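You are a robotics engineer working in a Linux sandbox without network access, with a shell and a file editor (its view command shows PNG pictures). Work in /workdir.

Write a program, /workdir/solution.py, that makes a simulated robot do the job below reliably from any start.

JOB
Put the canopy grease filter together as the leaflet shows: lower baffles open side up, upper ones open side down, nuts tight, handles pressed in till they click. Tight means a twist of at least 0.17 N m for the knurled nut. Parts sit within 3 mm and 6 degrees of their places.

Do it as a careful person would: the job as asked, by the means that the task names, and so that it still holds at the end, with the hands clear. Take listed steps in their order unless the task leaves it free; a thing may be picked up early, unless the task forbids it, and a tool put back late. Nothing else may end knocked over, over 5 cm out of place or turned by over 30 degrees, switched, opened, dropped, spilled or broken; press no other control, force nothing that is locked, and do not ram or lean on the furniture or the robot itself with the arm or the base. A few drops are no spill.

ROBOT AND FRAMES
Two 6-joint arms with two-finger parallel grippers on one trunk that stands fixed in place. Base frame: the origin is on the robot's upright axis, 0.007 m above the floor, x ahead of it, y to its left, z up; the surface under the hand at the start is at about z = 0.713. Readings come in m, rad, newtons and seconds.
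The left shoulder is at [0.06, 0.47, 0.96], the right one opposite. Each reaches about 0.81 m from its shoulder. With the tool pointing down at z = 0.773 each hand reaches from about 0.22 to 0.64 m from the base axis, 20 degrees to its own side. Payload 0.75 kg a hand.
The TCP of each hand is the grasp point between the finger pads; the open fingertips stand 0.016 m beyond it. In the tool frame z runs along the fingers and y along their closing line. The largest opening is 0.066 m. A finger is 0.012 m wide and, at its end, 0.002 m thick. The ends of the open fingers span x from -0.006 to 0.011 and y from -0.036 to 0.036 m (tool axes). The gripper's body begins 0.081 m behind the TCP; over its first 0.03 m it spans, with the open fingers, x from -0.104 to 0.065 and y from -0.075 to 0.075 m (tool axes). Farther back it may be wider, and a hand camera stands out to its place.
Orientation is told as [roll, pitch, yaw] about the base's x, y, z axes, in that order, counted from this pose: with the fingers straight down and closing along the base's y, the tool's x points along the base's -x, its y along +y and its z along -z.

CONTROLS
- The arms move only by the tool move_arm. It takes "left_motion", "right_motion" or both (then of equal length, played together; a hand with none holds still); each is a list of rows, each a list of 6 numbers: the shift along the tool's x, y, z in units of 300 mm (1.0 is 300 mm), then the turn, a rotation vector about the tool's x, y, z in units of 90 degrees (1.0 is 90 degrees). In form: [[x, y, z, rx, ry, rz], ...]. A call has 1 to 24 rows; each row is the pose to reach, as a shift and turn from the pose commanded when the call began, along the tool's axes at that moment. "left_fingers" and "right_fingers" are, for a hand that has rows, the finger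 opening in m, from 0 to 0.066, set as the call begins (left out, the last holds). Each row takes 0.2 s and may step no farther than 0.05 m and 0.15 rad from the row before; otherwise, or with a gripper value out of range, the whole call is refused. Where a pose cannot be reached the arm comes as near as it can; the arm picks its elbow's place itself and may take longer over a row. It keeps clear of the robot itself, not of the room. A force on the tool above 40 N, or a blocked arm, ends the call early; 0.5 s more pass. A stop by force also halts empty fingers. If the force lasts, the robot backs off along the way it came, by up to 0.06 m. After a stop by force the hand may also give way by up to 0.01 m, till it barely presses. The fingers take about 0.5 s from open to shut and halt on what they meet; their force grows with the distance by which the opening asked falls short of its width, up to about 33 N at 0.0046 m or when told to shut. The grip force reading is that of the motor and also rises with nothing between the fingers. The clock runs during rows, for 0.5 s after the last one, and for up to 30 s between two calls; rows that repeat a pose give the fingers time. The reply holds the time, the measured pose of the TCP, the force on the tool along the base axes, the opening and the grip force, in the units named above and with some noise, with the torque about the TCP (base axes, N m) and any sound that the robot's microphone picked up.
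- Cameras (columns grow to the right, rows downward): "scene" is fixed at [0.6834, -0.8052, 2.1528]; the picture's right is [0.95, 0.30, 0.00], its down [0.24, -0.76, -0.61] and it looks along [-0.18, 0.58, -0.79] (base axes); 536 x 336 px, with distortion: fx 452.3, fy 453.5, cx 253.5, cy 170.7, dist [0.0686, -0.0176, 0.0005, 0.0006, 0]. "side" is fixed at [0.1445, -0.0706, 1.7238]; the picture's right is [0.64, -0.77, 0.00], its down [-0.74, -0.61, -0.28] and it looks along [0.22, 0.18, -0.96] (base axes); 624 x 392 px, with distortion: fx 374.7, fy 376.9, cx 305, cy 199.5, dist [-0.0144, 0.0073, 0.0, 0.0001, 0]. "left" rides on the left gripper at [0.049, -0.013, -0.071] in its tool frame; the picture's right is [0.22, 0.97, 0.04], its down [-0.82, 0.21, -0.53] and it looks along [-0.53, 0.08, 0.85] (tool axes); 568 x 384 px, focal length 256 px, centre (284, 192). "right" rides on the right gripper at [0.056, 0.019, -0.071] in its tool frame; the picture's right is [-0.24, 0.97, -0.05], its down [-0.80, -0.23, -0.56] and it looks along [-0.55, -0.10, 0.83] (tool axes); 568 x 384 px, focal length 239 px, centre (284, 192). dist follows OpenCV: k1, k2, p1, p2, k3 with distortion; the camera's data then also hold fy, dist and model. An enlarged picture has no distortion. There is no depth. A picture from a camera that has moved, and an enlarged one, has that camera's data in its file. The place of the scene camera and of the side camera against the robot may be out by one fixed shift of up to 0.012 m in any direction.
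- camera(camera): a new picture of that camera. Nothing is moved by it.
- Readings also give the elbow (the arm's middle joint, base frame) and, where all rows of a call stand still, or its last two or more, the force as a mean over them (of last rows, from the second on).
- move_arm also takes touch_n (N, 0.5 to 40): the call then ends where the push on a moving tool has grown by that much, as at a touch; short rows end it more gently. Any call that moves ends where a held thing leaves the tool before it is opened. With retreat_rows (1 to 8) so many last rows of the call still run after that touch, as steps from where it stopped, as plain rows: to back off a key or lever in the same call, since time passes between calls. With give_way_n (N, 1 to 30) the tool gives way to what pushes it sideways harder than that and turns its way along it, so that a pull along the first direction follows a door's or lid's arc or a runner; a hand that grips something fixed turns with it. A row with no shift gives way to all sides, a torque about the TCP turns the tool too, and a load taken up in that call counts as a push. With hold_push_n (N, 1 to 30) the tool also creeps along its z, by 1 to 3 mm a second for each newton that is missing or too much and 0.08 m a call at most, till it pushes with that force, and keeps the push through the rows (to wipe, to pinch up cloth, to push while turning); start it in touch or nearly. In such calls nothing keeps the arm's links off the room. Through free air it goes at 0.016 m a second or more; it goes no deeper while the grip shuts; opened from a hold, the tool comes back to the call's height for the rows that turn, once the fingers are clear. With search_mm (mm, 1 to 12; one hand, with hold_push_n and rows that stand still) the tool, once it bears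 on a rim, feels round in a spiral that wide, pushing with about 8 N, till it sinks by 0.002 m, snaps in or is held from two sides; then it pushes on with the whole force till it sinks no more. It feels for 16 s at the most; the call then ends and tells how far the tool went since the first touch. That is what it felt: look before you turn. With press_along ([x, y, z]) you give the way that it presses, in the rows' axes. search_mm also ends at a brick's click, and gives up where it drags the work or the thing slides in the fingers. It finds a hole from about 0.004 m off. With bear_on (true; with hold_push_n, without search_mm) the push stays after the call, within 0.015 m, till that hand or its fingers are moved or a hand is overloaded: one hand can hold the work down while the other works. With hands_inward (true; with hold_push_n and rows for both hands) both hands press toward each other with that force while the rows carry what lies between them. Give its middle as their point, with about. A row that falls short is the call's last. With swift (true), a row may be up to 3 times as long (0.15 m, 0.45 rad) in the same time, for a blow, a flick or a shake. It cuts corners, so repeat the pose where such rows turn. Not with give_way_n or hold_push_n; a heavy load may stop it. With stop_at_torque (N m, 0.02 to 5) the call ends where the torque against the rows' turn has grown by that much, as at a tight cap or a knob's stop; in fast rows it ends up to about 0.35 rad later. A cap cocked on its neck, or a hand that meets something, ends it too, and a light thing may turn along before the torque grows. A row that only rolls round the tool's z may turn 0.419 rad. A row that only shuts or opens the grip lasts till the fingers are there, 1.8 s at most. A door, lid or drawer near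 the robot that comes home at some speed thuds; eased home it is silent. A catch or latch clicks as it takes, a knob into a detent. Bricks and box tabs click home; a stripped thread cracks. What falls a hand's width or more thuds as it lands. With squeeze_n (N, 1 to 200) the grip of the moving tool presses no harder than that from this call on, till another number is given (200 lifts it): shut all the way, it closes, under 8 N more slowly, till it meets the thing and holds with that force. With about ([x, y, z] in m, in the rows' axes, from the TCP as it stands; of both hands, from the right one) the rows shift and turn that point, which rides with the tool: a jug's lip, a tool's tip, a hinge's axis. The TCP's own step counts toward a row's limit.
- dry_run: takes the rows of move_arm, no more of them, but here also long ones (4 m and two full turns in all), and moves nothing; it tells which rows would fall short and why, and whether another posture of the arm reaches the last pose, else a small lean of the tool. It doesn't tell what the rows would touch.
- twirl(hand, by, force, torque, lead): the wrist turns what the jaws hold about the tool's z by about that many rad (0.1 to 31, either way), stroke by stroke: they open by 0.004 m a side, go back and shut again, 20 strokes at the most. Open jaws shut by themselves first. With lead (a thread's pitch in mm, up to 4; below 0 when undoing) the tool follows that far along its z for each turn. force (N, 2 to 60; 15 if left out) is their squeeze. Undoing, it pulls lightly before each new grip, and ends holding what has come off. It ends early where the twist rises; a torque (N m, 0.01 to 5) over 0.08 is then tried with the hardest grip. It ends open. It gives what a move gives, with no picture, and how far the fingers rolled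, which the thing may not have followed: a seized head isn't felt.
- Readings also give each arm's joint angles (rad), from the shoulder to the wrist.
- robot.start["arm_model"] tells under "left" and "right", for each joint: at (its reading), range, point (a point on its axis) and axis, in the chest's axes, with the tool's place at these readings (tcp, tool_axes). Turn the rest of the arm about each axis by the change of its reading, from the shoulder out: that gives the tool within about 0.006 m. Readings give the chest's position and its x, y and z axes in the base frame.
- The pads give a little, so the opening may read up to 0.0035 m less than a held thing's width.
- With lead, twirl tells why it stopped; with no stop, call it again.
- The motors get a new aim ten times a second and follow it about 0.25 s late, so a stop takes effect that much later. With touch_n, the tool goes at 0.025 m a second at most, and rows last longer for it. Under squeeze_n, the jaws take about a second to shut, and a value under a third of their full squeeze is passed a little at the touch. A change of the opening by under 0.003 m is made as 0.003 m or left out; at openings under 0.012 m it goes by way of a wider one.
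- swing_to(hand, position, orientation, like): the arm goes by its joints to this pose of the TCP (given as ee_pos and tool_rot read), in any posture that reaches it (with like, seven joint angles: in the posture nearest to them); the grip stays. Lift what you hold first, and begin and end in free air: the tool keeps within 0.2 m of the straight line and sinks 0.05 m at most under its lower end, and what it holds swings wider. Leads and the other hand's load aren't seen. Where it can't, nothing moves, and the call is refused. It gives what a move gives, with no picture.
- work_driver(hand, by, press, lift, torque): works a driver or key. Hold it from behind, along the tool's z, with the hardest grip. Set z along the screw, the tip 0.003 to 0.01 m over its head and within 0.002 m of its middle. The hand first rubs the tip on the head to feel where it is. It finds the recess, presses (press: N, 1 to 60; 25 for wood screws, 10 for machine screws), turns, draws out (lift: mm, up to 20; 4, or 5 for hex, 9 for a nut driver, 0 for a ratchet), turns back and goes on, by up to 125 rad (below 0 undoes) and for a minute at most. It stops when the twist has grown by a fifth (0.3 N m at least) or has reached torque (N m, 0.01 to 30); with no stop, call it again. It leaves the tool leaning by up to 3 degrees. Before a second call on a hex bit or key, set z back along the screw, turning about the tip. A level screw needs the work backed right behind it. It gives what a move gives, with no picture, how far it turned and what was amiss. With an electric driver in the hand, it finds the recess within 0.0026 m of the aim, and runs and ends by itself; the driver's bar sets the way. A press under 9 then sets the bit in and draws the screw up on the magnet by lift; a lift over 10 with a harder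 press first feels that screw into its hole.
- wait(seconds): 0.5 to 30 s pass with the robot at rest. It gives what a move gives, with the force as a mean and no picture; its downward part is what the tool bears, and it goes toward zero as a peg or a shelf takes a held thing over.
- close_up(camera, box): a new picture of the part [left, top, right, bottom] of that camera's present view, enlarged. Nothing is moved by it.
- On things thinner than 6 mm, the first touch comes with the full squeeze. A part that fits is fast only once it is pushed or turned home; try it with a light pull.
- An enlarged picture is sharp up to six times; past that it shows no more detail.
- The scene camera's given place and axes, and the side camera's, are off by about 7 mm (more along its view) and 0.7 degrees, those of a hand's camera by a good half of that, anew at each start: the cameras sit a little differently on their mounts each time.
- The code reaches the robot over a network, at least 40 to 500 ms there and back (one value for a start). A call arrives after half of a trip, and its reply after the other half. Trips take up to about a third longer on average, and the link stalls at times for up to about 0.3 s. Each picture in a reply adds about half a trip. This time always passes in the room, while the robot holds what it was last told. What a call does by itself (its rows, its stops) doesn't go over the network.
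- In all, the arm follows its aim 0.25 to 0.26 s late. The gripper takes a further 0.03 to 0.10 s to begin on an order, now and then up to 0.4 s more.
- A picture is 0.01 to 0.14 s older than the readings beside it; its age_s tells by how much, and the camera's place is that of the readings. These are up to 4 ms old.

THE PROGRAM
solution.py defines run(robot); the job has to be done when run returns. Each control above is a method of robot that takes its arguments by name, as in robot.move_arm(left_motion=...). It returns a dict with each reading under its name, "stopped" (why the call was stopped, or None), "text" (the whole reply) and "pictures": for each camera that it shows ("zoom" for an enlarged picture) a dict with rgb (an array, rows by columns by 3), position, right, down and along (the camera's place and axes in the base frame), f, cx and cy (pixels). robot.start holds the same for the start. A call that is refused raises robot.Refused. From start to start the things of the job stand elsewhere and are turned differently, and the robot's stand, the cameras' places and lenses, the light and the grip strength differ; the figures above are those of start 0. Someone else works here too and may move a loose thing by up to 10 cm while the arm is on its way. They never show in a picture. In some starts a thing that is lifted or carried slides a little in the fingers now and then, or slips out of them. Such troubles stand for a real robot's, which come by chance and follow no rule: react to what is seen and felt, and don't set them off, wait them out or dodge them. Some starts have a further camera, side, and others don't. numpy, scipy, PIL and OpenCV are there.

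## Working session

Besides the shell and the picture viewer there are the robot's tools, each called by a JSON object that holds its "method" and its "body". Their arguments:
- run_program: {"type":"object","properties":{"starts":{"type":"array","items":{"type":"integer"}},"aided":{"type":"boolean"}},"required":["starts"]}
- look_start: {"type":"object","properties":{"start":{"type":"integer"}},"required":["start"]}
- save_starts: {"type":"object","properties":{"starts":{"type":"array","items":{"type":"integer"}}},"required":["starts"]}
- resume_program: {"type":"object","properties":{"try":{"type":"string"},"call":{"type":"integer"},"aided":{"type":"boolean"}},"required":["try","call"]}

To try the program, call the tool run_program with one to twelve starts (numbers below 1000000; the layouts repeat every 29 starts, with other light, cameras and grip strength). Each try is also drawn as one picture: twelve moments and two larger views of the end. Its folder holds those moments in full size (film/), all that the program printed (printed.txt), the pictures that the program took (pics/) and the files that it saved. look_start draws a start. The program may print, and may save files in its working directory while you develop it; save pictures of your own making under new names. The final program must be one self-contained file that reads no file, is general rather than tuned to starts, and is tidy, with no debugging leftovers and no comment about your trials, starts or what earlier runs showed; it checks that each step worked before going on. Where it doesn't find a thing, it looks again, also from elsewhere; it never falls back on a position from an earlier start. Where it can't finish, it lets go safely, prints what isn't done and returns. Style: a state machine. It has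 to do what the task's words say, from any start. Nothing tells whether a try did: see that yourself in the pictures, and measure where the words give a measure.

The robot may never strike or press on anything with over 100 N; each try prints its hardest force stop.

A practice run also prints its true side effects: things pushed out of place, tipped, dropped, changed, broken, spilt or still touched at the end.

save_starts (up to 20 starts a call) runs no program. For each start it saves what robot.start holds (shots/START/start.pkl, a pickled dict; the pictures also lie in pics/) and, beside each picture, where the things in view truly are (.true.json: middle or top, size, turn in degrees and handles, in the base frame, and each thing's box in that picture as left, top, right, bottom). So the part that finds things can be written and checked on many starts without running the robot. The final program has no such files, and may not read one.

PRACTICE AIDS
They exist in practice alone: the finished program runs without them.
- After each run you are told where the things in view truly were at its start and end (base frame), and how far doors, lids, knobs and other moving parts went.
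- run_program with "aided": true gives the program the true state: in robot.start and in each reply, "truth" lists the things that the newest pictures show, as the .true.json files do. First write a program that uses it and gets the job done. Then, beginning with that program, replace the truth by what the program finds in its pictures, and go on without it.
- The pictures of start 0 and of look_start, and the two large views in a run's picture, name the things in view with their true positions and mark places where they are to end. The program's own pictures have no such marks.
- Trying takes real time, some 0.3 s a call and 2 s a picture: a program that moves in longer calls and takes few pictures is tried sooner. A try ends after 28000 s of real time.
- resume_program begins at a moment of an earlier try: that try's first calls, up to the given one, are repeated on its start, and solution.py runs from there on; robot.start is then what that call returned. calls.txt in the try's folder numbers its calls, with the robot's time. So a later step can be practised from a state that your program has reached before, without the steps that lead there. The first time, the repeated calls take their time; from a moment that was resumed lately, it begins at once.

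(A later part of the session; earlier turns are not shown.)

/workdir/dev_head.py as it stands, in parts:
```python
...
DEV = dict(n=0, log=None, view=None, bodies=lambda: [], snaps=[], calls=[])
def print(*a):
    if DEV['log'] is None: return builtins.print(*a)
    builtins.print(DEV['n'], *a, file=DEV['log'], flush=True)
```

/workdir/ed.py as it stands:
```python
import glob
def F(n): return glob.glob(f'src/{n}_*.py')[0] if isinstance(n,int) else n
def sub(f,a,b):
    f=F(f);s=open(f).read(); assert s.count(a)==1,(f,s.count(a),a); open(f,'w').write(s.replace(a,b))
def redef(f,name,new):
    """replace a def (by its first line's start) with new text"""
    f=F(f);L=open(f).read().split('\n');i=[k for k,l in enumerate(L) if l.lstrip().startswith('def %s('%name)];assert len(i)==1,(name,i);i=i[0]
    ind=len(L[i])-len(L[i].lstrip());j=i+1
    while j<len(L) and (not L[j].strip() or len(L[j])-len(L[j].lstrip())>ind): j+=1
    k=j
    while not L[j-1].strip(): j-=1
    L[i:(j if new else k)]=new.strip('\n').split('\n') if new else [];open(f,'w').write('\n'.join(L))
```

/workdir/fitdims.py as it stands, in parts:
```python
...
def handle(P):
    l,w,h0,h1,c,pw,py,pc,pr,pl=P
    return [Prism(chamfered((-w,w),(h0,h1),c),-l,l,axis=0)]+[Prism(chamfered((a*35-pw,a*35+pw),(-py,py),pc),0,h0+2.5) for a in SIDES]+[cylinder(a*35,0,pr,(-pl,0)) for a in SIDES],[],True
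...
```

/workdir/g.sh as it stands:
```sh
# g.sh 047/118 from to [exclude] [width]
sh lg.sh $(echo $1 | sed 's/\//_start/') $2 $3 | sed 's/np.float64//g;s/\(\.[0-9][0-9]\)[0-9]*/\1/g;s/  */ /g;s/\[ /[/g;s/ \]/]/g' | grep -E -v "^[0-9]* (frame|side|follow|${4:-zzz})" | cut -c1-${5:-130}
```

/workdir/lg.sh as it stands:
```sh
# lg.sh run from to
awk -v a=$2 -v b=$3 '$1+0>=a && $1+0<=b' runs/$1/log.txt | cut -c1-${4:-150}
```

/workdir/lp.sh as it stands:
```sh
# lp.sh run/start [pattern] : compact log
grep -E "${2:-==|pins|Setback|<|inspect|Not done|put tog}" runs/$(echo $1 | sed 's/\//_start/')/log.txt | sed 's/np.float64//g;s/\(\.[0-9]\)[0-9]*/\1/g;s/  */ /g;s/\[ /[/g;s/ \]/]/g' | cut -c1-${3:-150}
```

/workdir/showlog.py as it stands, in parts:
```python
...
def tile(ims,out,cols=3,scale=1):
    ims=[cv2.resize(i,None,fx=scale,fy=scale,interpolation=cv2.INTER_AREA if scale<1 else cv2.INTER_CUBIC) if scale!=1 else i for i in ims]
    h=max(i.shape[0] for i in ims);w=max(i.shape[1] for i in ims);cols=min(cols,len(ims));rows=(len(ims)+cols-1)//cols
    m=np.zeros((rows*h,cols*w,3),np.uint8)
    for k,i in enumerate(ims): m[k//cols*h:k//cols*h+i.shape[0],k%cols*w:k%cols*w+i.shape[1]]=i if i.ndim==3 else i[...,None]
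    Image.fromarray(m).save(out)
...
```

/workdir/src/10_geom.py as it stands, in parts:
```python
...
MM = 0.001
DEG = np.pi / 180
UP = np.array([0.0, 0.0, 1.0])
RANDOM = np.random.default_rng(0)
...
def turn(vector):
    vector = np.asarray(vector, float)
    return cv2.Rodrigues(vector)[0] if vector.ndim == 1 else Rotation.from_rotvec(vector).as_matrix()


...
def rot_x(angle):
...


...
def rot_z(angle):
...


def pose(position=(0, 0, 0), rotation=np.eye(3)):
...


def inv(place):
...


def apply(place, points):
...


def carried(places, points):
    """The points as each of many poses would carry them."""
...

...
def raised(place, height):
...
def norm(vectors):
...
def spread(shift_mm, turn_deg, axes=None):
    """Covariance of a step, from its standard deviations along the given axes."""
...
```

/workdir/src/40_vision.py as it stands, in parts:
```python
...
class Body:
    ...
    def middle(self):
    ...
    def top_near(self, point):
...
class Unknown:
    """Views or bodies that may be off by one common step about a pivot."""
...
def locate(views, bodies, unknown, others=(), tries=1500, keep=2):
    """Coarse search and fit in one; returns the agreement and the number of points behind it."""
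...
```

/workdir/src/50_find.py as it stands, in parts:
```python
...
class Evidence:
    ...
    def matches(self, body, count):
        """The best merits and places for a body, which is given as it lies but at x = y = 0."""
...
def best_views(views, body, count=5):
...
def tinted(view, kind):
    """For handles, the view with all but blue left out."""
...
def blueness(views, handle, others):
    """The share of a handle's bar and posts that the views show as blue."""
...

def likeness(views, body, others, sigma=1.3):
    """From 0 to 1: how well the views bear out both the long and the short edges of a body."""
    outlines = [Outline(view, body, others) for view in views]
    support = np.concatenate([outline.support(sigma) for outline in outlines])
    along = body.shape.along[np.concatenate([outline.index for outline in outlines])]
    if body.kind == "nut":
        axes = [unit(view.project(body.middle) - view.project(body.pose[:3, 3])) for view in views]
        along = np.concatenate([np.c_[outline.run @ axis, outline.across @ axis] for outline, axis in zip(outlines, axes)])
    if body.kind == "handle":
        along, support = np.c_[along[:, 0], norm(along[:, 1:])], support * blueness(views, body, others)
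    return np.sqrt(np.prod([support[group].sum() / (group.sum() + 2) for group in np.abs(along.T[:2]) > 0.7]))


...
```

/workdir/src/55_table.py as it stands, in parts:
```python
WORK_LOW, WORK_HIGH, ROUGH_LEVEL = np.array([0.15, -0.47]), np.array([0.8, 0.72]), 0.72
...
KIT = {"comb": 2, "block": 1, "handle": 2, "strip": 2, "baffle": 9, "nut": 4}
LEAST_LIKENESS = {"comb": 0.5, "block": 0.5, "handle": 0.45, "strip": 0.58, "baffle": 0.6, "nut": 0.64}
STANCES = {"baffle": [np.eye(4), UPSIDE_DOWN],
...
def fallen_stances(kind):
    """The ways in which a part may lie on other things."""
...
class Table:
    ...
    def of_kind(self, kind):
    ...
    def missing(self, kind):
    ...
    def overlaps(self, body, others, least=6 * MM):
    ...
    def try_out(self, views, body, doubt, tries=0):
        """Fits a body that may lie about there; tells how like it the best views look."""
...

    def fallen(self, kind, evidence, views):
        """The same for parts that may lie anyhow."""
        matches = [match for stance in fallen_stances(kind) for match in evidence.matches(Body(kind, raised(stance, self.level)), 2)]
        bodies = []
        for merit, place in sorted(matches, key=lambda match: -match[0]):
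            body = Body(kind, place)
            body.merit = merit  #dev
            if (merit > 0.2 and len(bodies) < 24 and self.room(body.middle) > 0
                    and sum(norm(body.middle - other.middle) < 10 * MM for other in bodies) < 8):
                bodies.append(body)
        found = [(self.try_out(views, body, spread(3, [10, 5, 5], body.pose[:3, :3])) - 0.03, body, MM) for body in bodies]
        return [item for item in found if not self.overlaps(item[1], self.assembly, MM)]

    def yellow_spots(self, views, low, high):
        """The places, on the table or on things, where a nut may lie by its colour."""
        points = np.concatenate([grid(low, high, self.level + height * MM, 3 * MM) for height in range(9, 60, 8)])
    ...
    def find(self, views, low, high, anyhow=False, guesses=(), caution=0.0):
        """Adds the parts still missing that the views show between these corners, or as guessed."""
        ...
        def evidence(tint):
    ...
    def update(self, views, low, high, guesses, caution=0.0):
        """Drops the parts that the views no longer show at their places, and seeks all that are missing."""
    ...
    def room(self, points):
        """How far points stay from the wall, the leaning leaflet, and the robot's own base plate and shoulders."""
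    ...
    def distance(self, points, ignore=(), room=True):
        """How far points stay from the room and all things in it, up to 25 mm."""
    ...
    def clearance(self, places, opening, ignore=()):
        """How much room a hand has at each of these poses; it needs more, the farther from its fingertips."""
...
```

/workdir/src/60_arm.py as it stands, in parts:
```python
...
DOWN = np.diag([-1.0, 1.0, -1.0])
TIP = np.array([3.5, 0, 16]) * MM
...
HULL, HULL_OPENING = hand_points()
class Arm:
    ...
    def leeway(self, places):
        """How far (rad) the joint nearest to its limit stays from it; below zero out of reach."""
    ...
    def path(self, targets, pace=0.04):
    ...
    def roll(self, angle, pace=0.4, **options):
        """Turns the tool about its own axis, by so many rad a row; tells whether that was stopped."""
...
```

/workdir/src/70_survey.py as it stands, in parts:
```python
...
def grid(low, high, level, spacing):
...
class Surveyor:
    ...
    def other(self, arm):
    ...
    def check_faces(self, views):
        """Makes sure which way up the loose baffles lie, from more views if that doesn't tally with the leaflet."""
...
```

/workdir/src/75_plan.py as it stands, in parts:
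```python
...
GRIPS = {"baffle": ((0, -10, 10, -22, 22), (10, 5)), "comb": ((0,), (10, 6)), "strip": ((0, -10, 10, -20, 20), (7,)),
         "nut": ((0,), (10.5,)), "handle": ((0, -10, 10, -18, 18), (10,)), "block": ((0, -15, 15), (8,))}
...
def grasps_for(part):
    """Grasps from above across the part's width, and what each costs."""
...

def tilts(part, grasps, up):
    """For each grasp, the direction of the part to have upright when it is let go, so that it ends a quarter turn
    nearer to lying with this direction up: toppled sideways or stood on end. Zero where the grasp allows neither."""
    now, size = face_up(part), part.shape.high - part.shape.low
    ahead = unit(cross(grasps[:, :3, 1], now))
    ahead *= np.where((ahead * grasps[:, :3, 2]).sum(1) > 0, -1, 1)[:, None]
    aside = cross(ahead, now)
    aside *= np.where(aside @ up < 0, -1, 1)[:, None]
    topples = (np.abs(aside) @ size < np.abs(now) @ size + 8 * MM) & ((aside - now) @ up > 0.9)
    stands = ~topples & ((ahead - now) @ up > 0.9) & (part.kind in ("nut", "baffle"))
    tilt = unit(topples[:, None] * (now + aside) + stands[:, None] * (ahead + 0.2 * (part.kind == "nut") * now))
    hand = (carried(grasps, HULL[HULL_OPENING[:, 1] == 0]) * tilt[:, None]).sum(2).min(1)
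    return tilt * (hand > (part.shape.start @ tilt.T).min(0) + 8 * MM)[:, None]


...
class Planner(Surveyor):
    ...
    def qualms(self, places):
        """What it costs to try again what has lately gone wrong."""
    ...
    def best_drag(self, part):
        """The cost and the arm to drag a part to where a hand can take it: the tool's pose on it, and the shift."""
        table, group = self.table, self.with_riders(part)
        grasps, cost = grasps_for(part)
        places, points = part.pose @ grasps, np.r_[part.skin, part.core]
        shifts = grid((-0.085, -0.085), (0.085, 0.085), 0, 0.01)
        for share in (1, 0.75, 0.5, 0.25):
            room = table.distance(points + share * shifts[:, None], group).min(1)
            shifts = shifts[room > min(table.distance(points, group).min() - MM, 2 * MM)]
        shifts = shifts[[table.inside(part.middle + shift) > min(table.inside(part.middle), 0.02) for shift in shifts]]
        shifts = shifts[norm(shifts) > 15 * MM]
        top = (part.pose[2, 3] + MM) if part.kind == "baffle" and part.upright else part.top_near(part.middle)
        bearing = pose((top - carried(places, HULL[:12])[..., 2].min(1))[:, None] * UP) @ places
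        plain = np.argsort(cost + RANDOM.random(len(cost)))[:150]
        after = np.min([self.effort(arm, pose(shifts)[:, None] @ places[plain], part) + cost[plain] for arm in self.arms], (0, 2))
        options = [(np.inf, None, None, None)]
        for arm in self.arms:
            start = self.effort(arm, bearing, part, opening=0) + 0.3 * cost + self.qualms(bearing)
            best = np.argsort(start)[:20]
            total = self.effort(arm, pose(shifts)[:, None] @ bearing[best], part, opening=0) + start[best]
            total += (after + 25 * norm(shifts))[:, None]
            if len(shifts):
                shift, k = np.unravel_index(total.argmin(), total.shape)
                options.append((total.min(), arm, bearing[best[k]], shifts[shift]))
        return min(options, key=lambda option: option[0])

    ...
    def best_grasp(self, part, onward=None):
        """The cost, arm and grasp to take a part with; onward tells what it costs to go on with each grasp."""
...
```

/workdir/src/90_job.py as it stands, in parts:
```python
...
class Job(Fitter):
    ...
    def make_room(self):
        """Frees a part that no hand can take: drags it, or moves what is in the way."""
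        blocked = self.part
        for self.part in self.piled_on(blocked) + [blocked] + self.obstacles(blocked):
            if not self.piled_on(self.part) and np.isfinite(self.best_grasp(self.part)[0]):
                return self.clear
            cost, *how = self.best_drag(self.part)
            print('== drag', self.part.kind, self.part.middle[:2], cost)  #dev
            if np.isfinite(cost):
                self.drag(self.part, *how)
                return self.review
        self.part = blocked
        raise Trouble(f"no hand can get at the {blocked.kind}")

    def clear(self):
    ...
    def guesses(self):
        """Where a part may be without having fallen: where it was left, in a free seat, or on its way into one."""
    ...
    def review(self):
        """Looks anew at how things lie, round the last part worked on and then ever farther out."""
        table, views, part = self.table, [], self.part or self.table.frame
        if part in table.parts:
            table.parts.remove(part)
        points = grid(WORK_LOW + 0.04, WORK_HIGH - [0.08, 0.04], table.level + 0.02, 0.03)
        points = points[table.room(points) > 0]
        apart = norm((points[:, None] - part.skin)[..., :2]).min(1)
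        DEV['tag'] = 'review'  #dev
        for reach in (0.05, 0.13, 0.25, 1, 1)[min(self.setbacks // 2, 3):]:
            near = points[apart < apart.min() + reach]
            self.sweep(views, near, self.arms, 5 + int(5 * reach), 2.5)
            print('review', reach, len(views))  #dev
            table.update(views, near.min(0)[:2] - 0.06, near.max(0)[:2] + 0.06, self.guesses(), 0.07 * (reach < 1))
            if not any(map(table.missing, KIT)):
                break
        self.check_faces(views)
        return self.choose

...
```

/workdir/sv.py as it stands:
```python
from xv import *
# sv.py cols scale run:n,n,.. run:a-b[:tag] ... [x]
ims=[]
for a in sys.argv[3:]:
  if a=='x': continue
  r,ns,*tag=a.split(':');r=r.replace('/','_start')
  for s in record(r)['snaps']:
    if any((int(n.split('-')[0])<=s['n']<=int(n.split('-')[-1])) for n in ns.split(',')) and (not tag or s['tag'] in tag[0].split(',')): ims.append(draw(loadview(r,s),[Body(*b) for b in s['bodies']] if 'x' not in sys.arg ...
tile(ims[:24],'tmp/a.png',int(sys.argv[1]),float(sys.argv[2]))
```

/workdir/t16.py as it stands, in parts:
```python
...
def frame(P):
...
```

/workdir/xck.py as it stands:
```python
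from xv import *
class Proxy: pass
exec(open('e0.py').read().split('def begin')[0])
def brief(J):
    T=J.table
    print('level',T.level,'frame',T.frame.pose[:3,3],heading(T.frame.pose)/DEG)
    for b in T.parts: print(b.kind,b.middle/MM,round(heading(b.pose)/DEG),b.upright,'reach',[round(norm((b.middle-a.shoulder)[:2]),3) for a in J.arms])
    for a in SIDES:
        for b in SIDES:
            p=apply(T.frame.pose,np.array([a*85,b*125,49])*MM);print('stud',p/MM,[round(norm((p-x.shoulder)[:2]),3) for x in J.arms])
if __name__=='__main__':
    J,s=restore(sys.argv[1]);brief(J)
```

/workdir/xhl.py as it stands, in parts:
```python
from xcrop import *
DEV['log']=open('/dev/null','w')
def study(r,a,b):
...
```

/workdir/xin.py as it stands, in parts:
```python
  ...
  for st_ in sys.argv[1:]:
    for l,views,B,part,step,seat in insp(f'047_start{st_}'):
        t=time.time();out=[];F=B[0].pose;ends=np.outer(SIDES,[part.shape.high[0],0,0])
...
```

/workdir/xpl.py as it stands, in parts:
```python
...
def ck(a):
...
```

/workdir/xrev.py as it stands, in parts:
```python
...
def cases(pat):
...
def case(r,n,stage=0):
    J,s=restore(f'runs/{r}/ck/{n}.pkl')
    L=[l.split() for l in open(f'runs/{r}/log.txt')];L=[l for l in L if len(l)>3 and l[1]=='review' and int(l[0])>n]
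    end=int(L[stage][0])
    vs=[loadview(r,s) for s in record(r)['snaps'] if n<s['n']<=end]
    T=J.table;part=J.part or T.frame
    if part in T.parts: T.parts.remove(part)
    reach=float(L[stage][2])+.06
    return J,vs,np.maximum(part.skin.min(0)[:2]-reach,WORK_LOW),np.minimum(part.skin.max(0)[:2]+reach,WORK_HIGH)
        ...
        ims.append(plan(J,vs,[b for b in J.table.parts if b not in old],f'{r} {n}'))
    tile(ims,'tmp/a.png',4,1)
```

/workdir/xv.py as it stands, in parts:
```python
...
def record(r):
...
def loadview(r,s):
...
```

```bash
cd /workdir; cat > /tmp/a.py <<'E'
import sys; sys.path.insert(0,'.')
from xrev import *
ims=[]
for n in (1361,1202):
    J,vs,lo,hi=case('047_start118',n);T=J.table
    print(n,[v.n for v in vs],lo,hi,T.missing('handle'))
    E=Evidence([tinted(v,'handle') for v in vs],lo,hi,T.level)
    M=sorted([m for s in fallen_stances('handle') for m in E.matches(Body('handle',raised(s,T.level)),2)],key=lambda m:-m[0])
    for m,p in M[:8]:
        b=Body('handle',p);a=(b.middle-T.level*UP)/MM,np.arccos(p[2,2])/DEG;s=T.try_out(vs,b,spread(3,[10,5,5],p[:3,:3]));print('%.2f'%m,*a,'->',round(s,2),(b.middle-T.level*UP)/MM,round(np.arccos(b.pose[2,2])/DEG),T.overlaps(b,T.assembly,MM))
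    for v in vs[:4]: ims.append(np.uint8(np.clip((v.tone[...,2]-v.tone[...,0])*200+100,0,255))[...,None].repeat(3,2)*v.free[...,None])
tile(ims,'tmp/a.png',4,.8)
E
python /tmp/a.py
```

```text
1361 [1363, 1366, 1368, 1370, 1372] [ 0.15 -0.01] [0.52 0.45] 1
0.41 [351.31 217.81  27.36] 4.844000375080698 -> 0.6 [350.19 215.72  30.85] 5 True
0.41 [351.35 214.23  31.3 ] 0.0 -> 0.59 [351.31 215.4   30.89] 2 True
0.40 [515.58 219.28  46.52] 67.00698631515543 -> 0.0 [516.11 218.06  43.91] 80 True
0.40 [496.01 215.51  31.69] 25.83912010732894 -> 0.07 [495.06 214.75  31.4 ] 27 True
0.40 [528.85 204.24  34.34] 32.19205428797032 -> 0.01 [528.48 204.67  34.78] 34 False
0.39 [350.77 218.74  30.24] 9.619727799698897 -> 0.61 [349.31 216.05  31.  ] 9 True
0.39 [350.76 214.08  24.3 ] 0.0 -> 0.61 [350.23 215.5   30.76] 4 True
0.39 [350.29 217.72  34.36] 4.844000375080698 -> 0.62 [350.06 215.92  30.93] 5 True
1202 [1204, 1206, 1208, 1210, 1212] [0.37 0.06] [0.61 0.36] 1
0.46 [489.44 206.91  52.3 ] 0.0 -> 0.0 [488.42 207.69  53.61] 1 True
0.45 [488.61 208.64  48.36] 4.844000375080698 -> 0.0 [488.46 207.52  53.59] 1 True
0.43 [488.55 205.42  58.24] 9.61972779969886 -> 0.0 [488.52 207.43  53.54] 1 True
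0.43 [489.94 204.88  55.36] 4.844000375080698 -> 0.0 [488.63 207.37  53.76] 1 True
0.43 [489.5  210.26  51.24] 9.619727799698897 -> 0.0 [488.51 207.46  53.51] 1 True
0.41 [488.79 203.16  54.23] 14.914146408649152 -> 0.0 [488.49 207.35  53.61] 1 True
0.41 [489.92 213.12  42.88] 19.960825449909038 -> 0.0 [487.36 212.75  43.13] 19 True
0.40 [489.33 210.64  47.23] 14.914146408649152 -> 0.0 [488.89 207.51  53.75] 1 True
```

View /workdir/tmp/a.png

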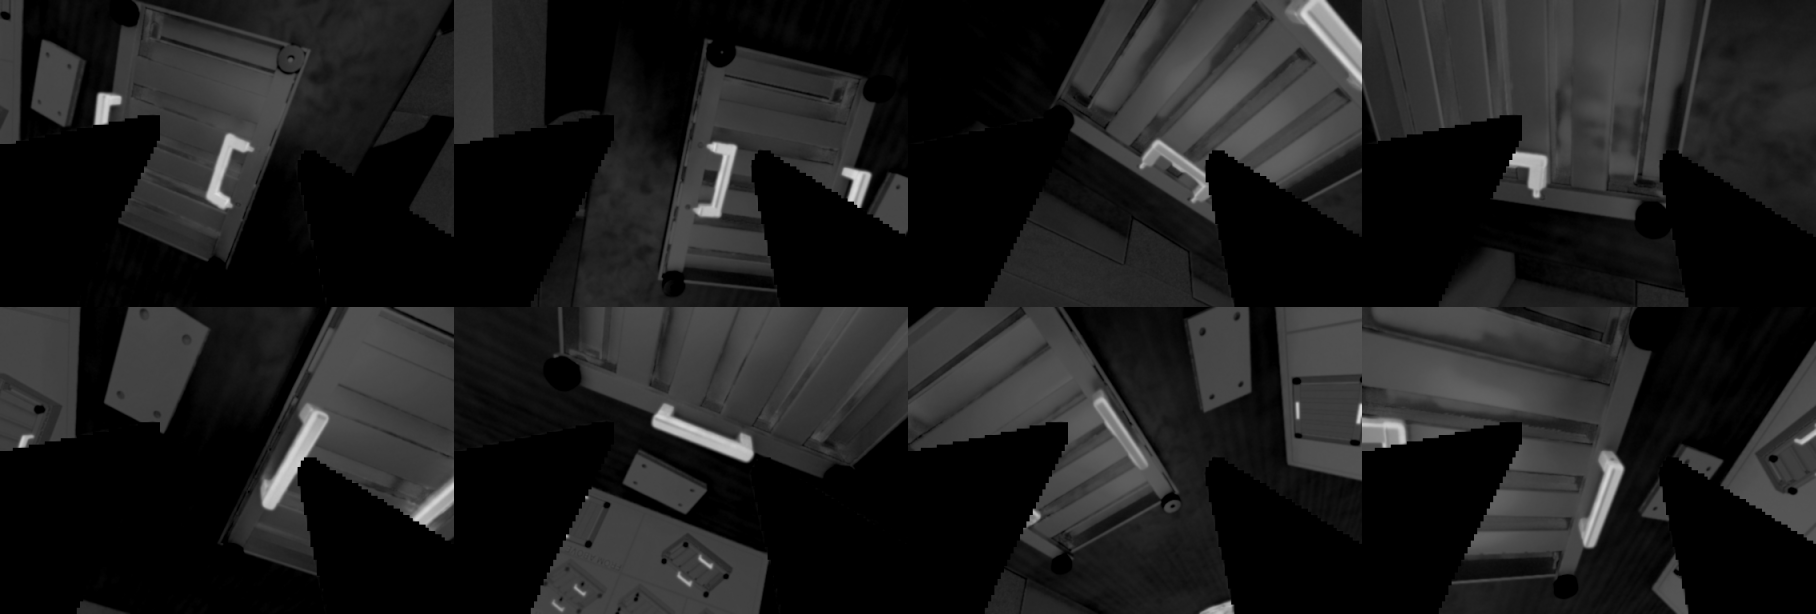

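```bash
cd /workdir; cat > /tmp/e.py <<'E'
import sys; sys.path.insert(0,'.')
from ed import *
sub(50,'''def likeness(views''','''def spun(views, handle):
    """The handle so turned about its bar that its posts lie where the views are blue."""
    views, bar = best_views(views, handle), pose([0, 0, 22 * MM])
    places = handle.pose @ bar @ pose(rotation=rot_x(np.arange(0, 360, 15) * DEG)) @ inv(bar)
    shares = np.array([blueness(views, Body("handle", place), ()) for place in places])
    return Body("handle", places[(np.roll(shares, -1) + 1.1 * shares + np.roll(shares, 1)).argmax()])


def likeness(views''')
redef(55,'fallen','''
    def fallen(self, kind, evidence, views):
        """The same for parts that may lie anyhow."""
        matches = [match for stance in fallen_stances(kind) for match in evidence.matches(Body(kind, raised(stance, self.level)), 3 if kind == "handle" else 2)]
        bodies, known = [], [body for body in self.bodies if body.kind == kind == "handle"]
        for merit, place in sorted(matches, key=lambda match: -match[0]):
            body = Body(kind, place)
            if (merit > 0.2 and len(bodies) < 24 and self.room(body.middle) > -10 * MM
                    and all(other.distance(body.middle[None])[0] > 8 * MM for other in known)
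                    and sum(norm(body.middle - other.middle) < 10 * MM for other in bodies) < (3 if kind == "handle" else 8)):
                bodies.append(body)
        bodies = [spun(views, body) for body in bodies] if kind == "handle" else bodies
        found = [(self.try_out(views, body, spread(3, [10, 5, 5], body.pose[:3, :3])) - 0.03, body, MM) for body in bodies]
        return [item for item in found if not self.overlaps(item[1], self.assembly, MM)]
''')
sub(55,'"handle": 0.45,','"handle": 0.57,')
E
python /tmp/e.py; cat > xhf.py <<'E'
from xrev import *
from xpl import ck
DEV['log']=open('/dev/null','w')
def top(T):
    F=sorted(DEV['found'],key=lambda f:-f[0]);out=[]
    for s,b,_ in F:
        if all(norm(b.middle-o.middle)>5*MM or b.pose[:3,2]@o.pose[:3,2]<.9 for _,o in out): out.append((s,b))
    return ' '.join('%.2f(%d,%d,%d;%d)'%(s,*(b.middle-T.level*UP)/MM,np.arccos(np.clip(b.pose[2,2],-1,1))/DEG) for s,b in out[:3])
for st_ in sys.argv[1:]:
    r=f'047_start{st_}';J,n=ck(f'047/{st_}:0');T=J.table
    T.parts=[p for p in T.parts if p.kind!='handle']
    S=[s for s in record(r)['snaps'] if s['n']<=n and s['cam']!='fixed']
    L=[int(l.split()[0]) for l in open(f'runs/{r}/log.txt') if ' offsets ' in l][0]
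    vs=[]
    for s in S:
        v=loadview(r,s)
        if s['n']>L or v.pose[2,3]>.5 and locate([v],[T.frame],Unknown(v,spread(8,1.5),T.frame.middle))[0]>.55: vs.append(v)
    T.find(vs,WORK_LOW,WORK_HIGH);builtins.print(st_,'survey',top(T))
    for r,n in cases(r):
        try: J,vs,lo,hi=case(r,n)
        except IndexError: continue
        if J.part.kind!='handle': continue
        J.table.update(vs,lo,hi,J.guesses());builtins.print(st_,n,top(J.table))
E
(python xhf.py 116 117 119 120 121 > tmp/o1 & python xhf.py 118 122 123 125 126 128 > tmp/o2; wait); cat tmp/o1 tmp/o2
```

```text
116 survey 0.85(515,207,21;2) 0.83(551,202,21;1) 0.47(392,-460,5;92)
117 survey 0.84(566,129,20;0) 0.84(690,388,3;89) 0.27(680,393,9;90)
117 1167 0.88(242,216,5;89) 0.58(249,223,0;18) 0.53(252,221,3;20)
117 1208 0.87(203,86,5;90) 0.57(204,86,11;91) 0.52(192,89,4;20)
117 1252 0.57(204,86,5;86) 0.40(192,88,-5;5) 0.29(200,87,9;29)
117 1263 0.85(204,86,4;88) 0.73(204,86,10;87) 0.66(193,87,-5;0)
117 1273 0.85(204,86,5;88) 0.67(193,88,-5;2) 0.52(202,87,4;50)
117 1287 0.86(203,87,5;91) 0.31(180,91,5;88) 0.24(232,106,5;88)
117 1304 0.87(203,86,5;87) 0.36(180,90,4;90) 0.28(541,156,10;88)
117 1325 0.00(309,208,53;0) 0.00(309,208,60;0) 0.00(203,86,4;88)
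117 1385 0.13(217,84,5;90) 0.02(238,20,44;38) 0.01(236,28,36;40)
119 survey 0.86(511,185,21;1) 0.86(547,187,21;0) 0.40(509,185,17;73)
120 survey 0.83(545,174,20;2) 0.81(598,461,9;93) 0.42(609,467,12;6)
120 461 0.86(601,465,8;91) 0.64(609,471,-3;8) 0.43(611,472,7;28)
120 488 0.82(506,504,3;92) 0.59(513,513,-8;0) 0.48(513,515,2;20)
120 1073 0.46(211,97,5;87) 0.22(220,96,5;88) 0.15(205,104,23;158)
120 1176 0.79(219,97,6;85) 0.54(215,97,1;35) 0.47(207,102,0;13)
120 1195 0.84(219,98,6;89) 0.59(208,100,-4;3) 0.34(219,94,22;89)
120 1246 0.83(410,497,4;89) 0.44(413,496,2;29) 0.34(406,498,12;85)
120 1332 0.60(173,269,2;90) 0.25(183,305,20;2) 0.24(196,269,3;88)
120 1375 0.69(180,270,-6;22) 0.68(173,269,2;85) 0.55(183,266,0;28)
120 1416 0.00(326,235,54;0) 0.00(326,235,59;0) 0.00(172,269,5;100)
120 1474 0.78(174,270,5;87) 0.50(179,262,14;90) 0.35(182,271,11;89)
121 survey 0.82(520,184,20;2) 0.82(484,178,20;2) 0.49(400,-443,21;2)
118 survey 0.83(625,184,20;1) 0.82(643,343,10;99) 0.43(362,-460,9;96)
118 518 0.82(488,430,3;88) 0.56(492,421,-6;13) 0.37(491,421,2;22)
118 1055 0.68(338,215,46;105) 0.28(343,215,47;73) 0.20(350,214,48;50)
118 1202 0.00(318,215,53;0) 0.00(318,215,60;0) 0.00(488,207,53;0)
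118 1361 0.73(339,216,45;106) 0.51(342,216,50;133) 0.01(318,216,76;1)
118 1445 0.76(340,217,46;108) 0.57(342,216,50;134) 0.04(317,217,77;0)
118 1465 0.72(338,217,45;102) 0.60(339,216,40;73) 0.02(446,205,51;92)
118 1545 0.77(340,217,43;97) 0.61(340,217,37;73) 0.43(338,219,53;93)
118 1615 0.73(340,215,44;97) 0.48(340,217,38;73) 0.09(348,-426,22;3)
118 1692 0.81(357,434,4;89) 0.54(353,433,9;84) 0.48(353,-456,11;89)
122 survey 0.88(417,116,21;1) 0.84(730,430,3;88) 0.39(744,460,6;90)
123 survey 0.85(619,435,5;86) 0.82(574,153,20;5) 0.29(608,437,17;7)
123 1074 0.87(620,435,5;88) 0.65(610,435,-4;8) 0.47(619,435,14;95)
123 1176 0.77(459,159,55;1) 0.38(456,159,77;167) 0.34(458,159,71;157)
125 survey 0.82(574,196,20;0) 0.79(610,191,21;0) 0.54(386,-453,7;88)
126 survey 0.84(579,188,21;3) 0.83(614,190,21;1) 0.66(574,188,22;20)
128 survey 0.85(565,209,21;2) 0.82(601,211,21;2) 0.45(596,211,19;1)
```

```bash
cd /workdir; cat > /tmp/e.py <<'E'
import sys; sys.path.insert(0,'.')
from ed import *
redef(50,'spun','''
def spun(views, handle, level):
    """The handle so turned about its bar that its posts lie over the table and where the views are blue."""
    views, bar = best_views(views, handle), pose([0, 0, 22 * MM])
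    spins = [Body("handle", handle.pose @ bar @ pose(rotation=rot_x(angle * DEG)) @ inv(bar)) for angle in range(0, 360, 15)]
    shares = np.array([blueness(views, spin, ()) + 30 * min(spin.bottom + 3 * MM - level, 0) for spin in spins])
    return spins[(np.roll(shares, -1) + 1.1 * shares + np.roll(shares, 1)).argmax()]
''')
sub(55,"spun(views, body) for","spun(views, body, self.level) for")
sub(55,"return [item for item in found if not self.overlaps(item[1], self.assembly, MM)]","return [item for item in found if item[1].bottom > self.level - 6 * MM and not self.overlaps(item[1], self.assembly, MM)]")
E
python /tmp/e.py; sh lp.sh 047/117 | tail -22; python sv.py 5 0.65 047/117:1326-1340 047/120:1417-1432
```

```text
1203 Setback: the frame is not where it was
1224 == fetch handles 1.9 left [0.5 0.1] [0. 0. 19.7] [-0.4 0. -0.8]
1238 pins [0.7] [-0.0 -0.2 0.0 -0.5 0.2 0.2] [0.1 -1.1 10.8 0.1 -0.7 10.1]
1244 pins [0.7 0.7] [0.1 -0.0 0.3 -0. 0.0 0.0] [0.3 0.0 -5.0 0.3 0.0 -5.1]
1247 < move_arm snap
1250 == drag handle [0.2 0.0] inf
1250 Setback: no hand can get at the handle
1263 == drag handle [0.2 0.0] inf
1263 Setback: no hand can get at the handle
1273 == drag handle [0.2 0.0] inf
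1273 Setback: no hand can get at the handle
1287 == drag handle [0.2 0.0] inf
1287 Setback: no hand can get at the handle
1304 == drag handle [0.2 0.0] inf
1304 Setback: no hand can get at the handle
1325 == drag handle [0.2 0.0] inf
1325 Setback: no hand can get at the handle
1385 == drag handle [0.2 0.0] inf
1385 Setback: no hand can get at the handle
1445 == drag handle [0.2 0.0] inf
1445 Setback: no hand can get at the handle
1445 Not done: 1 of the handles
```

View /workdir/tmp/a.png

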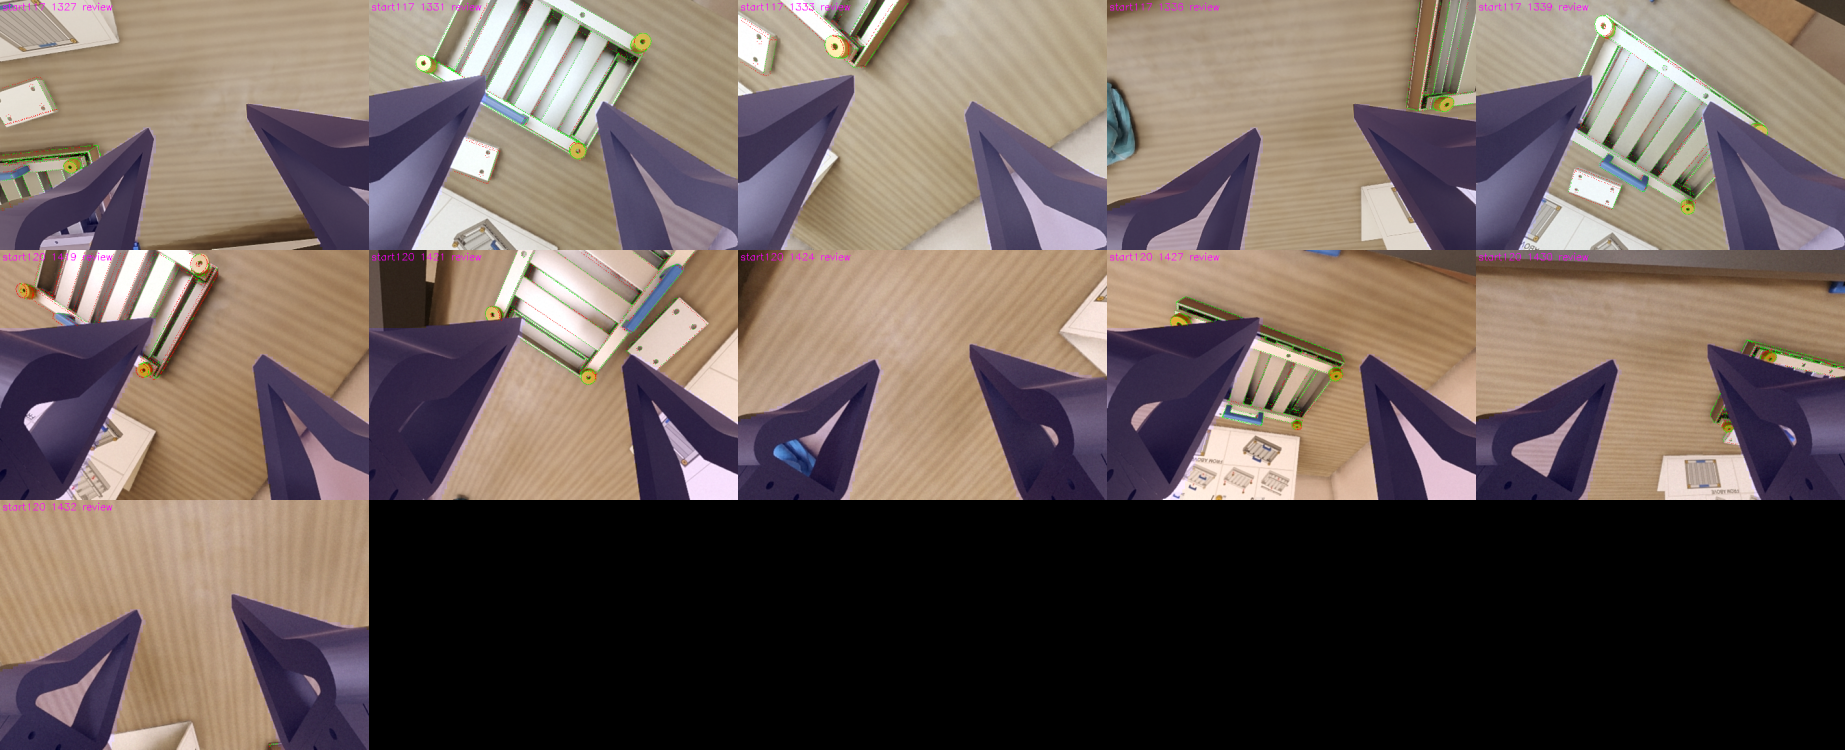

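```bash
cd /workdir; cat > /tmp/e.py <<'E'
import sys; sys.path.insert(0,'.')
from ed import *
sub(90,'''        for reach in (0.05, 0.13, 0.25, 1, 1)[min(self.setbacks // 2, 3):]:''','''        for stage, reach in enumerate((0.05, 0.13, 0.25, 1, 1)):''')
sub(90,'''            if not any(map(table.missing, KIT)):
                break
        self.check_faces(views)''','''            if not any(map(table.missing, KIT)) and stage >= self.setbacks // 3:
                break
        self.check_faces(views)''')
sub(90,'''grid(WORK_LOW + 0.04, WORK_HIGH - [0.08, 0.04], table.level + 0.02, 0.03)''','''grid(WORK_LOW + [0.015, 0.04], WORK_HIGH - 0.04, table.level + 0.02, 0.03)''')
sub(75,'''def tilts(part''','''def bearings_for(part, count=1500):
    """Poses of the shut hand that bear on a part with the lowest end of the fingertips, and what each costs."""
    lean = RANDOM.uniform(0, 0.85, count)
    rotations = turn(rot_z(RANDOM.uniform(-np.pi, np.pi, count))[:, 0] * lean[:, None]) @ rot_z(RANDOM.uniform(-np.pi, np.pi, count)) @ DOWN
    lowest = TIP + np.outer(np.clip(-30 * rotations[:, 2, 0], -5, 5), [MM, 0, 0])
    offset = RANDOM.choice(GRIPS[part.kind][0], count)
    trough = part.kind == "baffle" and part.upright
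    spots = apply(part.pose, part.shape.bulk[0].mean(0) + np.outer(offset, [MM, 0, 0]))
    spots[:, 2] = part.pose[2, 3] + MM if trough else part.top_near(part.middle)
    places = pose(spots, rotations) @ pose(-lowest)
    _, aside, height = np.moveaxis(carried(inv(part.pose) @ places, HULL), -1, 0)
    fits = ~(trough & (np.abs(aside) > 13 * MM) & (height < 15 * MM)).any(1)
    return places[fits], (0.3 * (offset / 15) ** 2 + 2 * lean ** 2)[fits]


def tilts(part''')
sub(75,'''        top = (part.pose[2, 3] + MM) if part.kind == "baffle" and part.upright else part.top_near(part.middle)
        bearing = pose((top - carried(places, HULL[:12])[..., 2].min(1))[:, None] * UP) @ places
''','''        bearing, bearing_cost = bearings_for(part)
''')
sub(75,"opening=0) + 0.3 * cost + self.qualms(bearing)","opening=0) + bearing_cost + self.qualms(bearing)")
sub(90,'''        self.part = blocked
''','''        self.part = blocked
        self.misses.append(blocked.pose)
''')
E
python /tmp/e.py; cat > /tmp/a.py <<'E'
import sys; sys.path.insert(0,'.')
from xpl import *
for a,k in (('047/117:1263','handle'),('047/120:1416','handle'),('047/122:850','nut')):
    J,n=ck(a);J.misses=[]
    for p in J.table.of_kind(k):
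        t=time.time();c,arm,pl,sh=J.best_drag(p);print(a,n,p.middle,J.best_grasp(p)[0],c,arm and (arm.name,pl[:3,2],sh),time.time()-t)
E
python /tmp/a.py; sh lp.sh 047/122 | tail -32; ls runs/047_start{116,125,122}/ck
```

```text
047/117:1263 1263 [0.2  0.09 0.72] inf 5.412834089344063 ('left', array([-0.53, -0.1 , -0.84]), array([ 0.07, -0.08,  0.  ])) 0.6451880931854248
047/120:1416 1416 [0.17 0.27 0.73] inf 9.407349897366826 ('left', array([-0.64, -0.02, -0.77]), array([0.04, 0.08, 0.  ])) 0.8100764751434326
047/122:850 850 [0.59 0.02 0.72] inf inf None 0.1622622013092041
1024 == drag nut [0.6 0.0] 10.8
1048 == drag nut [0.5 0.0] 13.2
1073 == drag nut [0.5 0.0] 12.3
1095 == drag nut [0.6 0.0] 13.7
1115 == drag nut [0.5 0.0] 14.2
1139 == drag nut [0.5 0.0] 16.6
1162 == drag nut [0.5 0.0] 15.0
1187 == drag nut [0.6 0.0] 17.2
1210 == drag nut [0.6 0.0] 9.4
1236 == drag nut [0.6 0.0] 14.5
1259 == drag nut [0.6 0.0] 11.9
1284 == drag nut [0.6 0.0] 15.1
1304 == drag nut [0.6 0.0] 16.9
1331 == drag nut [0.6 0.0] 12.2
1353 == drag nut [0.5 0.0] 15.0
1378 == drag nut [0.6 0.0] 14.8
1400 == drag nut [0.6 0.0] 19.4
1426 == drag nut [0.6 0.0] 11.9
1449 == drag nut [0.6 0.0] 20.7
1476 == drag nut [0.6 0.0] 21.8
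1498 == drag nut [0.6 0.0] 21.0
1523 == drag nut [0.6 0.0] 19.3
1544 == drag nut [0.6 0.0] 21.8
1565 == drag nut [0.6 0.0] 23.1
1591 == drag nut [0.6 0.0] 17.0
1612 == drag nut [0.6 0.0] 16.6
1637 == drag nut [0.6 0.0] 21.5
1657 == drag nut [0.6 0.0] 20.0
1681 == drag nut [0.6 0.0] 24.3
1706 == drag nut [0.6 0.0] 24.6
1729 == drag nut [0.6 0.0] 26.7
1756 Not done: 1 of the nuts, 2 of the handles
runs/047_start116/ck:
1000.pkl
101.pkl
1020.pkl
1038.pkl
1054.pkl
1074.pkl
1095.pkl
1116.pkl
1135.pkl
1153.pkl
1175.pkl
1194.pkl
1214.pkl
1231.pkl
1252.pkl
129.pkl
152.pkl
169.pkl
195.pkl
211.pkl
217.pkl
235.pkl
259.pkl
288.pkl
321.pkl
348.pkl
371.pkl
394.pkl
417.pkl
462.pkl
491.pkl
503.pkl
532.pkl
548.pkl
62.pkl
636.pkl
731.pkl
78.pkl
821.pkl
834.pkl
851.pkl
870.pkl
888.pkl
909.pkl
927.pkl
946.pkl
964.pkl
981.pkl

runs/047_start122/ck:
1003.pkl
1013.pkl
1024.pkl
1034.pkl
1048.pkl
105.pkl
1059.pkl
1073.pkl
1083.pkl
1095.pkl
1104.pkl
1115.pkl
1126.pkl
1139.pkl
1149.pkl
1162.pkl
1174.pkl
1187.pkl
1197.pkl
1210.pkl
1221.pkl
1236.pkl
1245.pkl
1259.pkl
1271.pkl
1284.pkl
1295.pkl
1304.pkl
131.pkl
1316.pkl
1331.pkl
1342.pkl
1353.pkl
1364.pkl
1378.pkl
1389.pkl
1400.pkl
1412.pkl
1426.pkl
1437.pkl
1449.pkl
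1461.pkl
1476.pkl
1487.pkl
1498.pkl
1510.pkl
1523.pkl
1535.pkl
1544.pkl
1554.pkl
1565.pkl
157.pkl
1576.pkl
1591.pkl
1601.pkl
1612.pkl
1624.pkl
1637.pkl
1647.pkl
1657.pkl
1669.pkl
1681.pkl
1692.pkl
1706.pkl
1717.pkl
1729.pkl
173.pkl
1739.pkl
1754.pkl
198.pkl
214.pkl
240.pkl
284.pkl
297.pkl
329.pkl
353.pkl
376.pkl
399.pkl
421.pkl
448.pkl
480.pkl
495.pkl
511.pkl
532.pkl
623.pkl
64.pkl
709.pkl
78.pkl
802.pkl
812.pkl
839.pkl
850.pkl
859.pkl
873.pkl
883.pkl
894.pkl
904.pkl
917.pkl
927.pkl
939.pkl
948.pkl
956.pkl
965.pkl
981.pkl
991.pkl

runs/047_start125/ck:
1044.pkl
1122.pkl
1163.pkl
1192.pkl
125.pkl
151.pkl
167.pkl
189.pkl
195.pkl
213.pkl
239.pkl
256.pkl
281.pkl
297.pkl
331.pkl
345.pkl
374.pkl
398.pkl
421.pkl
434.pkl
448.pkl
472.pkl
476.pkl
493.pkl
498.pkl
516.pkl
521.pkl
537.pkl
541.pkl
558.pkl
562.pkl
575.pkl
584.pkl
596.pkl
620.pkl
650.pkl
660.pkl
687.pkl
699.pkl
728.pkl
757.pkl
774.pkl
791.pkl
870.pkl
965.pkl
97.pkl
```

```bash
cd /workdir; python xpl.py 047/122:802 047/122:850 047/122:480 047/122:1754; sh g.sh 047/122 802 905 'frame|load|guesses' | cut -c1-170
```

```text
812 review 0.05 4
812 found nut [299.35 28.6 50.27] 0 [0. -0. 1.]
812 nut 0.76 | 0.66/0.15
814 confirm nut 0.83 [-0.13 0.65 0.01 0.62 -0.04 0.06]
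819 take left nut room 5.3 (1, array([0.1 , 0.23])) (1, array([0.16, 0.67])) w 22.4 7.5 [0.09 0.03 -0.77 0.04 -0.14 0.3]
822 nut 0.75 [0.52 -0.89 1.77] [0.74 -0.71 1.57]
828 < move_arm stopped in row 7 (left hand): the torque grew by the amount asked; the comm 
831 nut 0.8 [0.53 -1.08 0.07] [0.8 -0.89 1.73]
837 tight [0.28 0.28] 0.05 0.02
839 == pull left [-5. -45. 0.] []
845 take left baffle room 12.5 (1, array([0.99, 0.23])) (0, array([1.62, 0.94])) w 29.4 3.1 [1. -0.82 0.56 -0.25 -0.17 0.24]
850 == drag nut [0.59 0.02] 5.73
852 confirm nut 0.8 [0.41 -0.69 0.51 -0.05 0. -0.]
858 dragged [-20. 40. 0.] [-21.72 40.79 -2.05] -5.2
873 review 0.05 5
873 found nut [594.6 22.3 5.55] 2 [0. -0. 1.]
873 nut 0.76/0.08 | 0.57/0.05
873 == drag nut [0.59 0.02] 8.81
876 confirm nut 0.74 [-0.78 -1.02 0.66 -0.01 0.02 0.02]
882 dragged [-20. 50. 0.] [-21.27 49.71 -1.2] -5.5
894 review 0.05 5
894 found nut [594.69 21.89 5.51] -2 [0. -0. 1.]
894 nut 0.82/0.08 |
894 == drag nut [0.59 0.02] 7.75
896 confirm nut 0.86 [-0.84 -1.28 0.56 0.03 0.05 -0.1]
902 dragged [-20. -60. 0.] [-18.57 -59.75 0.89] -8.1
```

View /workdir/tmp/a.png

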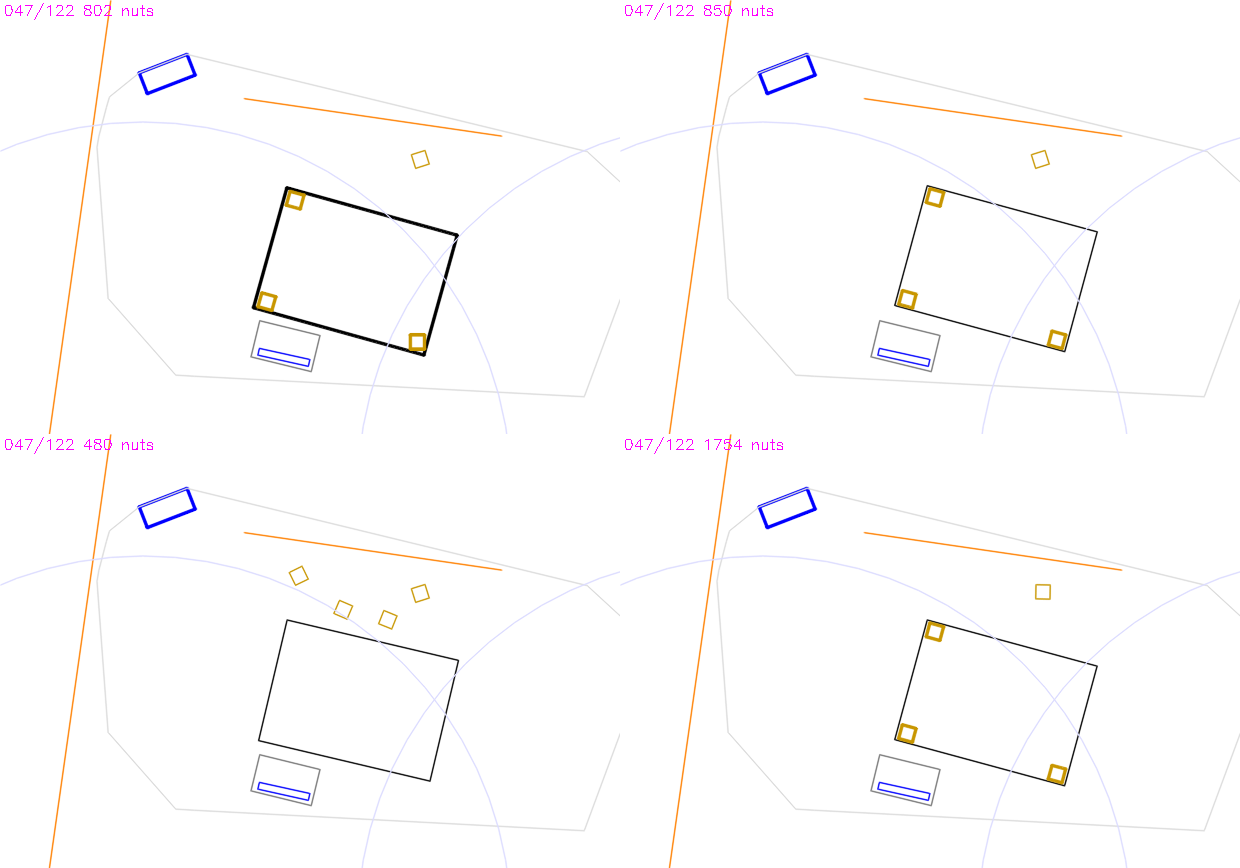

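```bash
cd /workdir; cat > /tmp/a.py <<'E'
import sys; sys.path.insert(0,'.')
from xpl import *
J,n=ck('047/122:850');J.misses=[];T=J.table
p=T.of_kind('nut')[0];G,c=grasps_for(p)
for name,P,op in (('grasp',p.pose@G,.023),('drag',bearings_for(p)[0],0)):
  for arm in J.arms:
    lw=arm.leeway(P);ok=lw>.02;cl=T.clearance(P[ok],op,[p]);print(name,arm.name,ok.sum())
    for k in np.argsort(-cl)[:3]:
        pl=P[ok][k];pts=apply(pl,HULL+op*HULL_OPENING);d=T.distance(pts,[p])-0.04*(TIP[2]-HULL[:,2]);j=d.argmin()
        print('  ',round(cl[k]/MM,1),'lw',lw[ok][k].round(2),'z',pl[:3,2],'pt',HULL[j]/MM,(pts[j]-T.level*UP)/MM,round(d[j]/MM,1),round(T.room(pts[j])/MM,1))
E
python /tmp/a.py
```

```text
grasp left 163
   1.8 lw 0.03 z [ 0.34 -0.46 -0.82] pt [ 30. -75. -81.] [494.51  87.64  48.89] 1.8 160.1
   0.5 lw 0.02 z [ 0.41 -0.33 -0.85] pt [-104.  -25.  -85.] [462.12  87.17  37.  ] 0.5 178.6
   -1.7 lw 0.05 z [ 0.44 -0.35 -0.82] pt [ 68. -35. -60.] [522.1   97.47  29.26] -1.7 127.7
grasp right 1
   -8.7 lw 0.02 z [ 0.55  0.51 -0.66] pt [-20. -75. -81.] [475.58 -11.66  30.26] -8.6 152.5
drag left 68
   4.9 lw 0.03 z [ 0.41 -0.34 -0.85] pt [ 68.  35. -60.] [498.79  37.33  51.09] 4.9 152.3
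   3.6 lw 0.06 z [ 0.47 -0.31 -0.83] pt [  5.  75. -81.] [497.21  88.39  50.78] 3.6 159.2
   2.5 lw 0.06 z [ 0.48 -0.33 -0.81] pt [ 30. -75. -81.] [485.14  73.4   47.06] 2.5 164.8
drag right 3
   -4.7 lw 0.02 z [ 0.54  0.5  -0.68] pt [  5. -75. -81.] [480.23 -18.31  35.81] -4.7 151.4
   -7.1 lw 0.02 z [ 0.58  0.46 -0.67] pt [ 75. -35. -90.] [472.16 -14.41  40.15] -7.1 160.8
   -7.7 lw 0.02 z [ 0.55  0.49 -0.67] pt [-20. -75. -81.] [478.58 -19.67  31.2 ] -7.7 149.8
```

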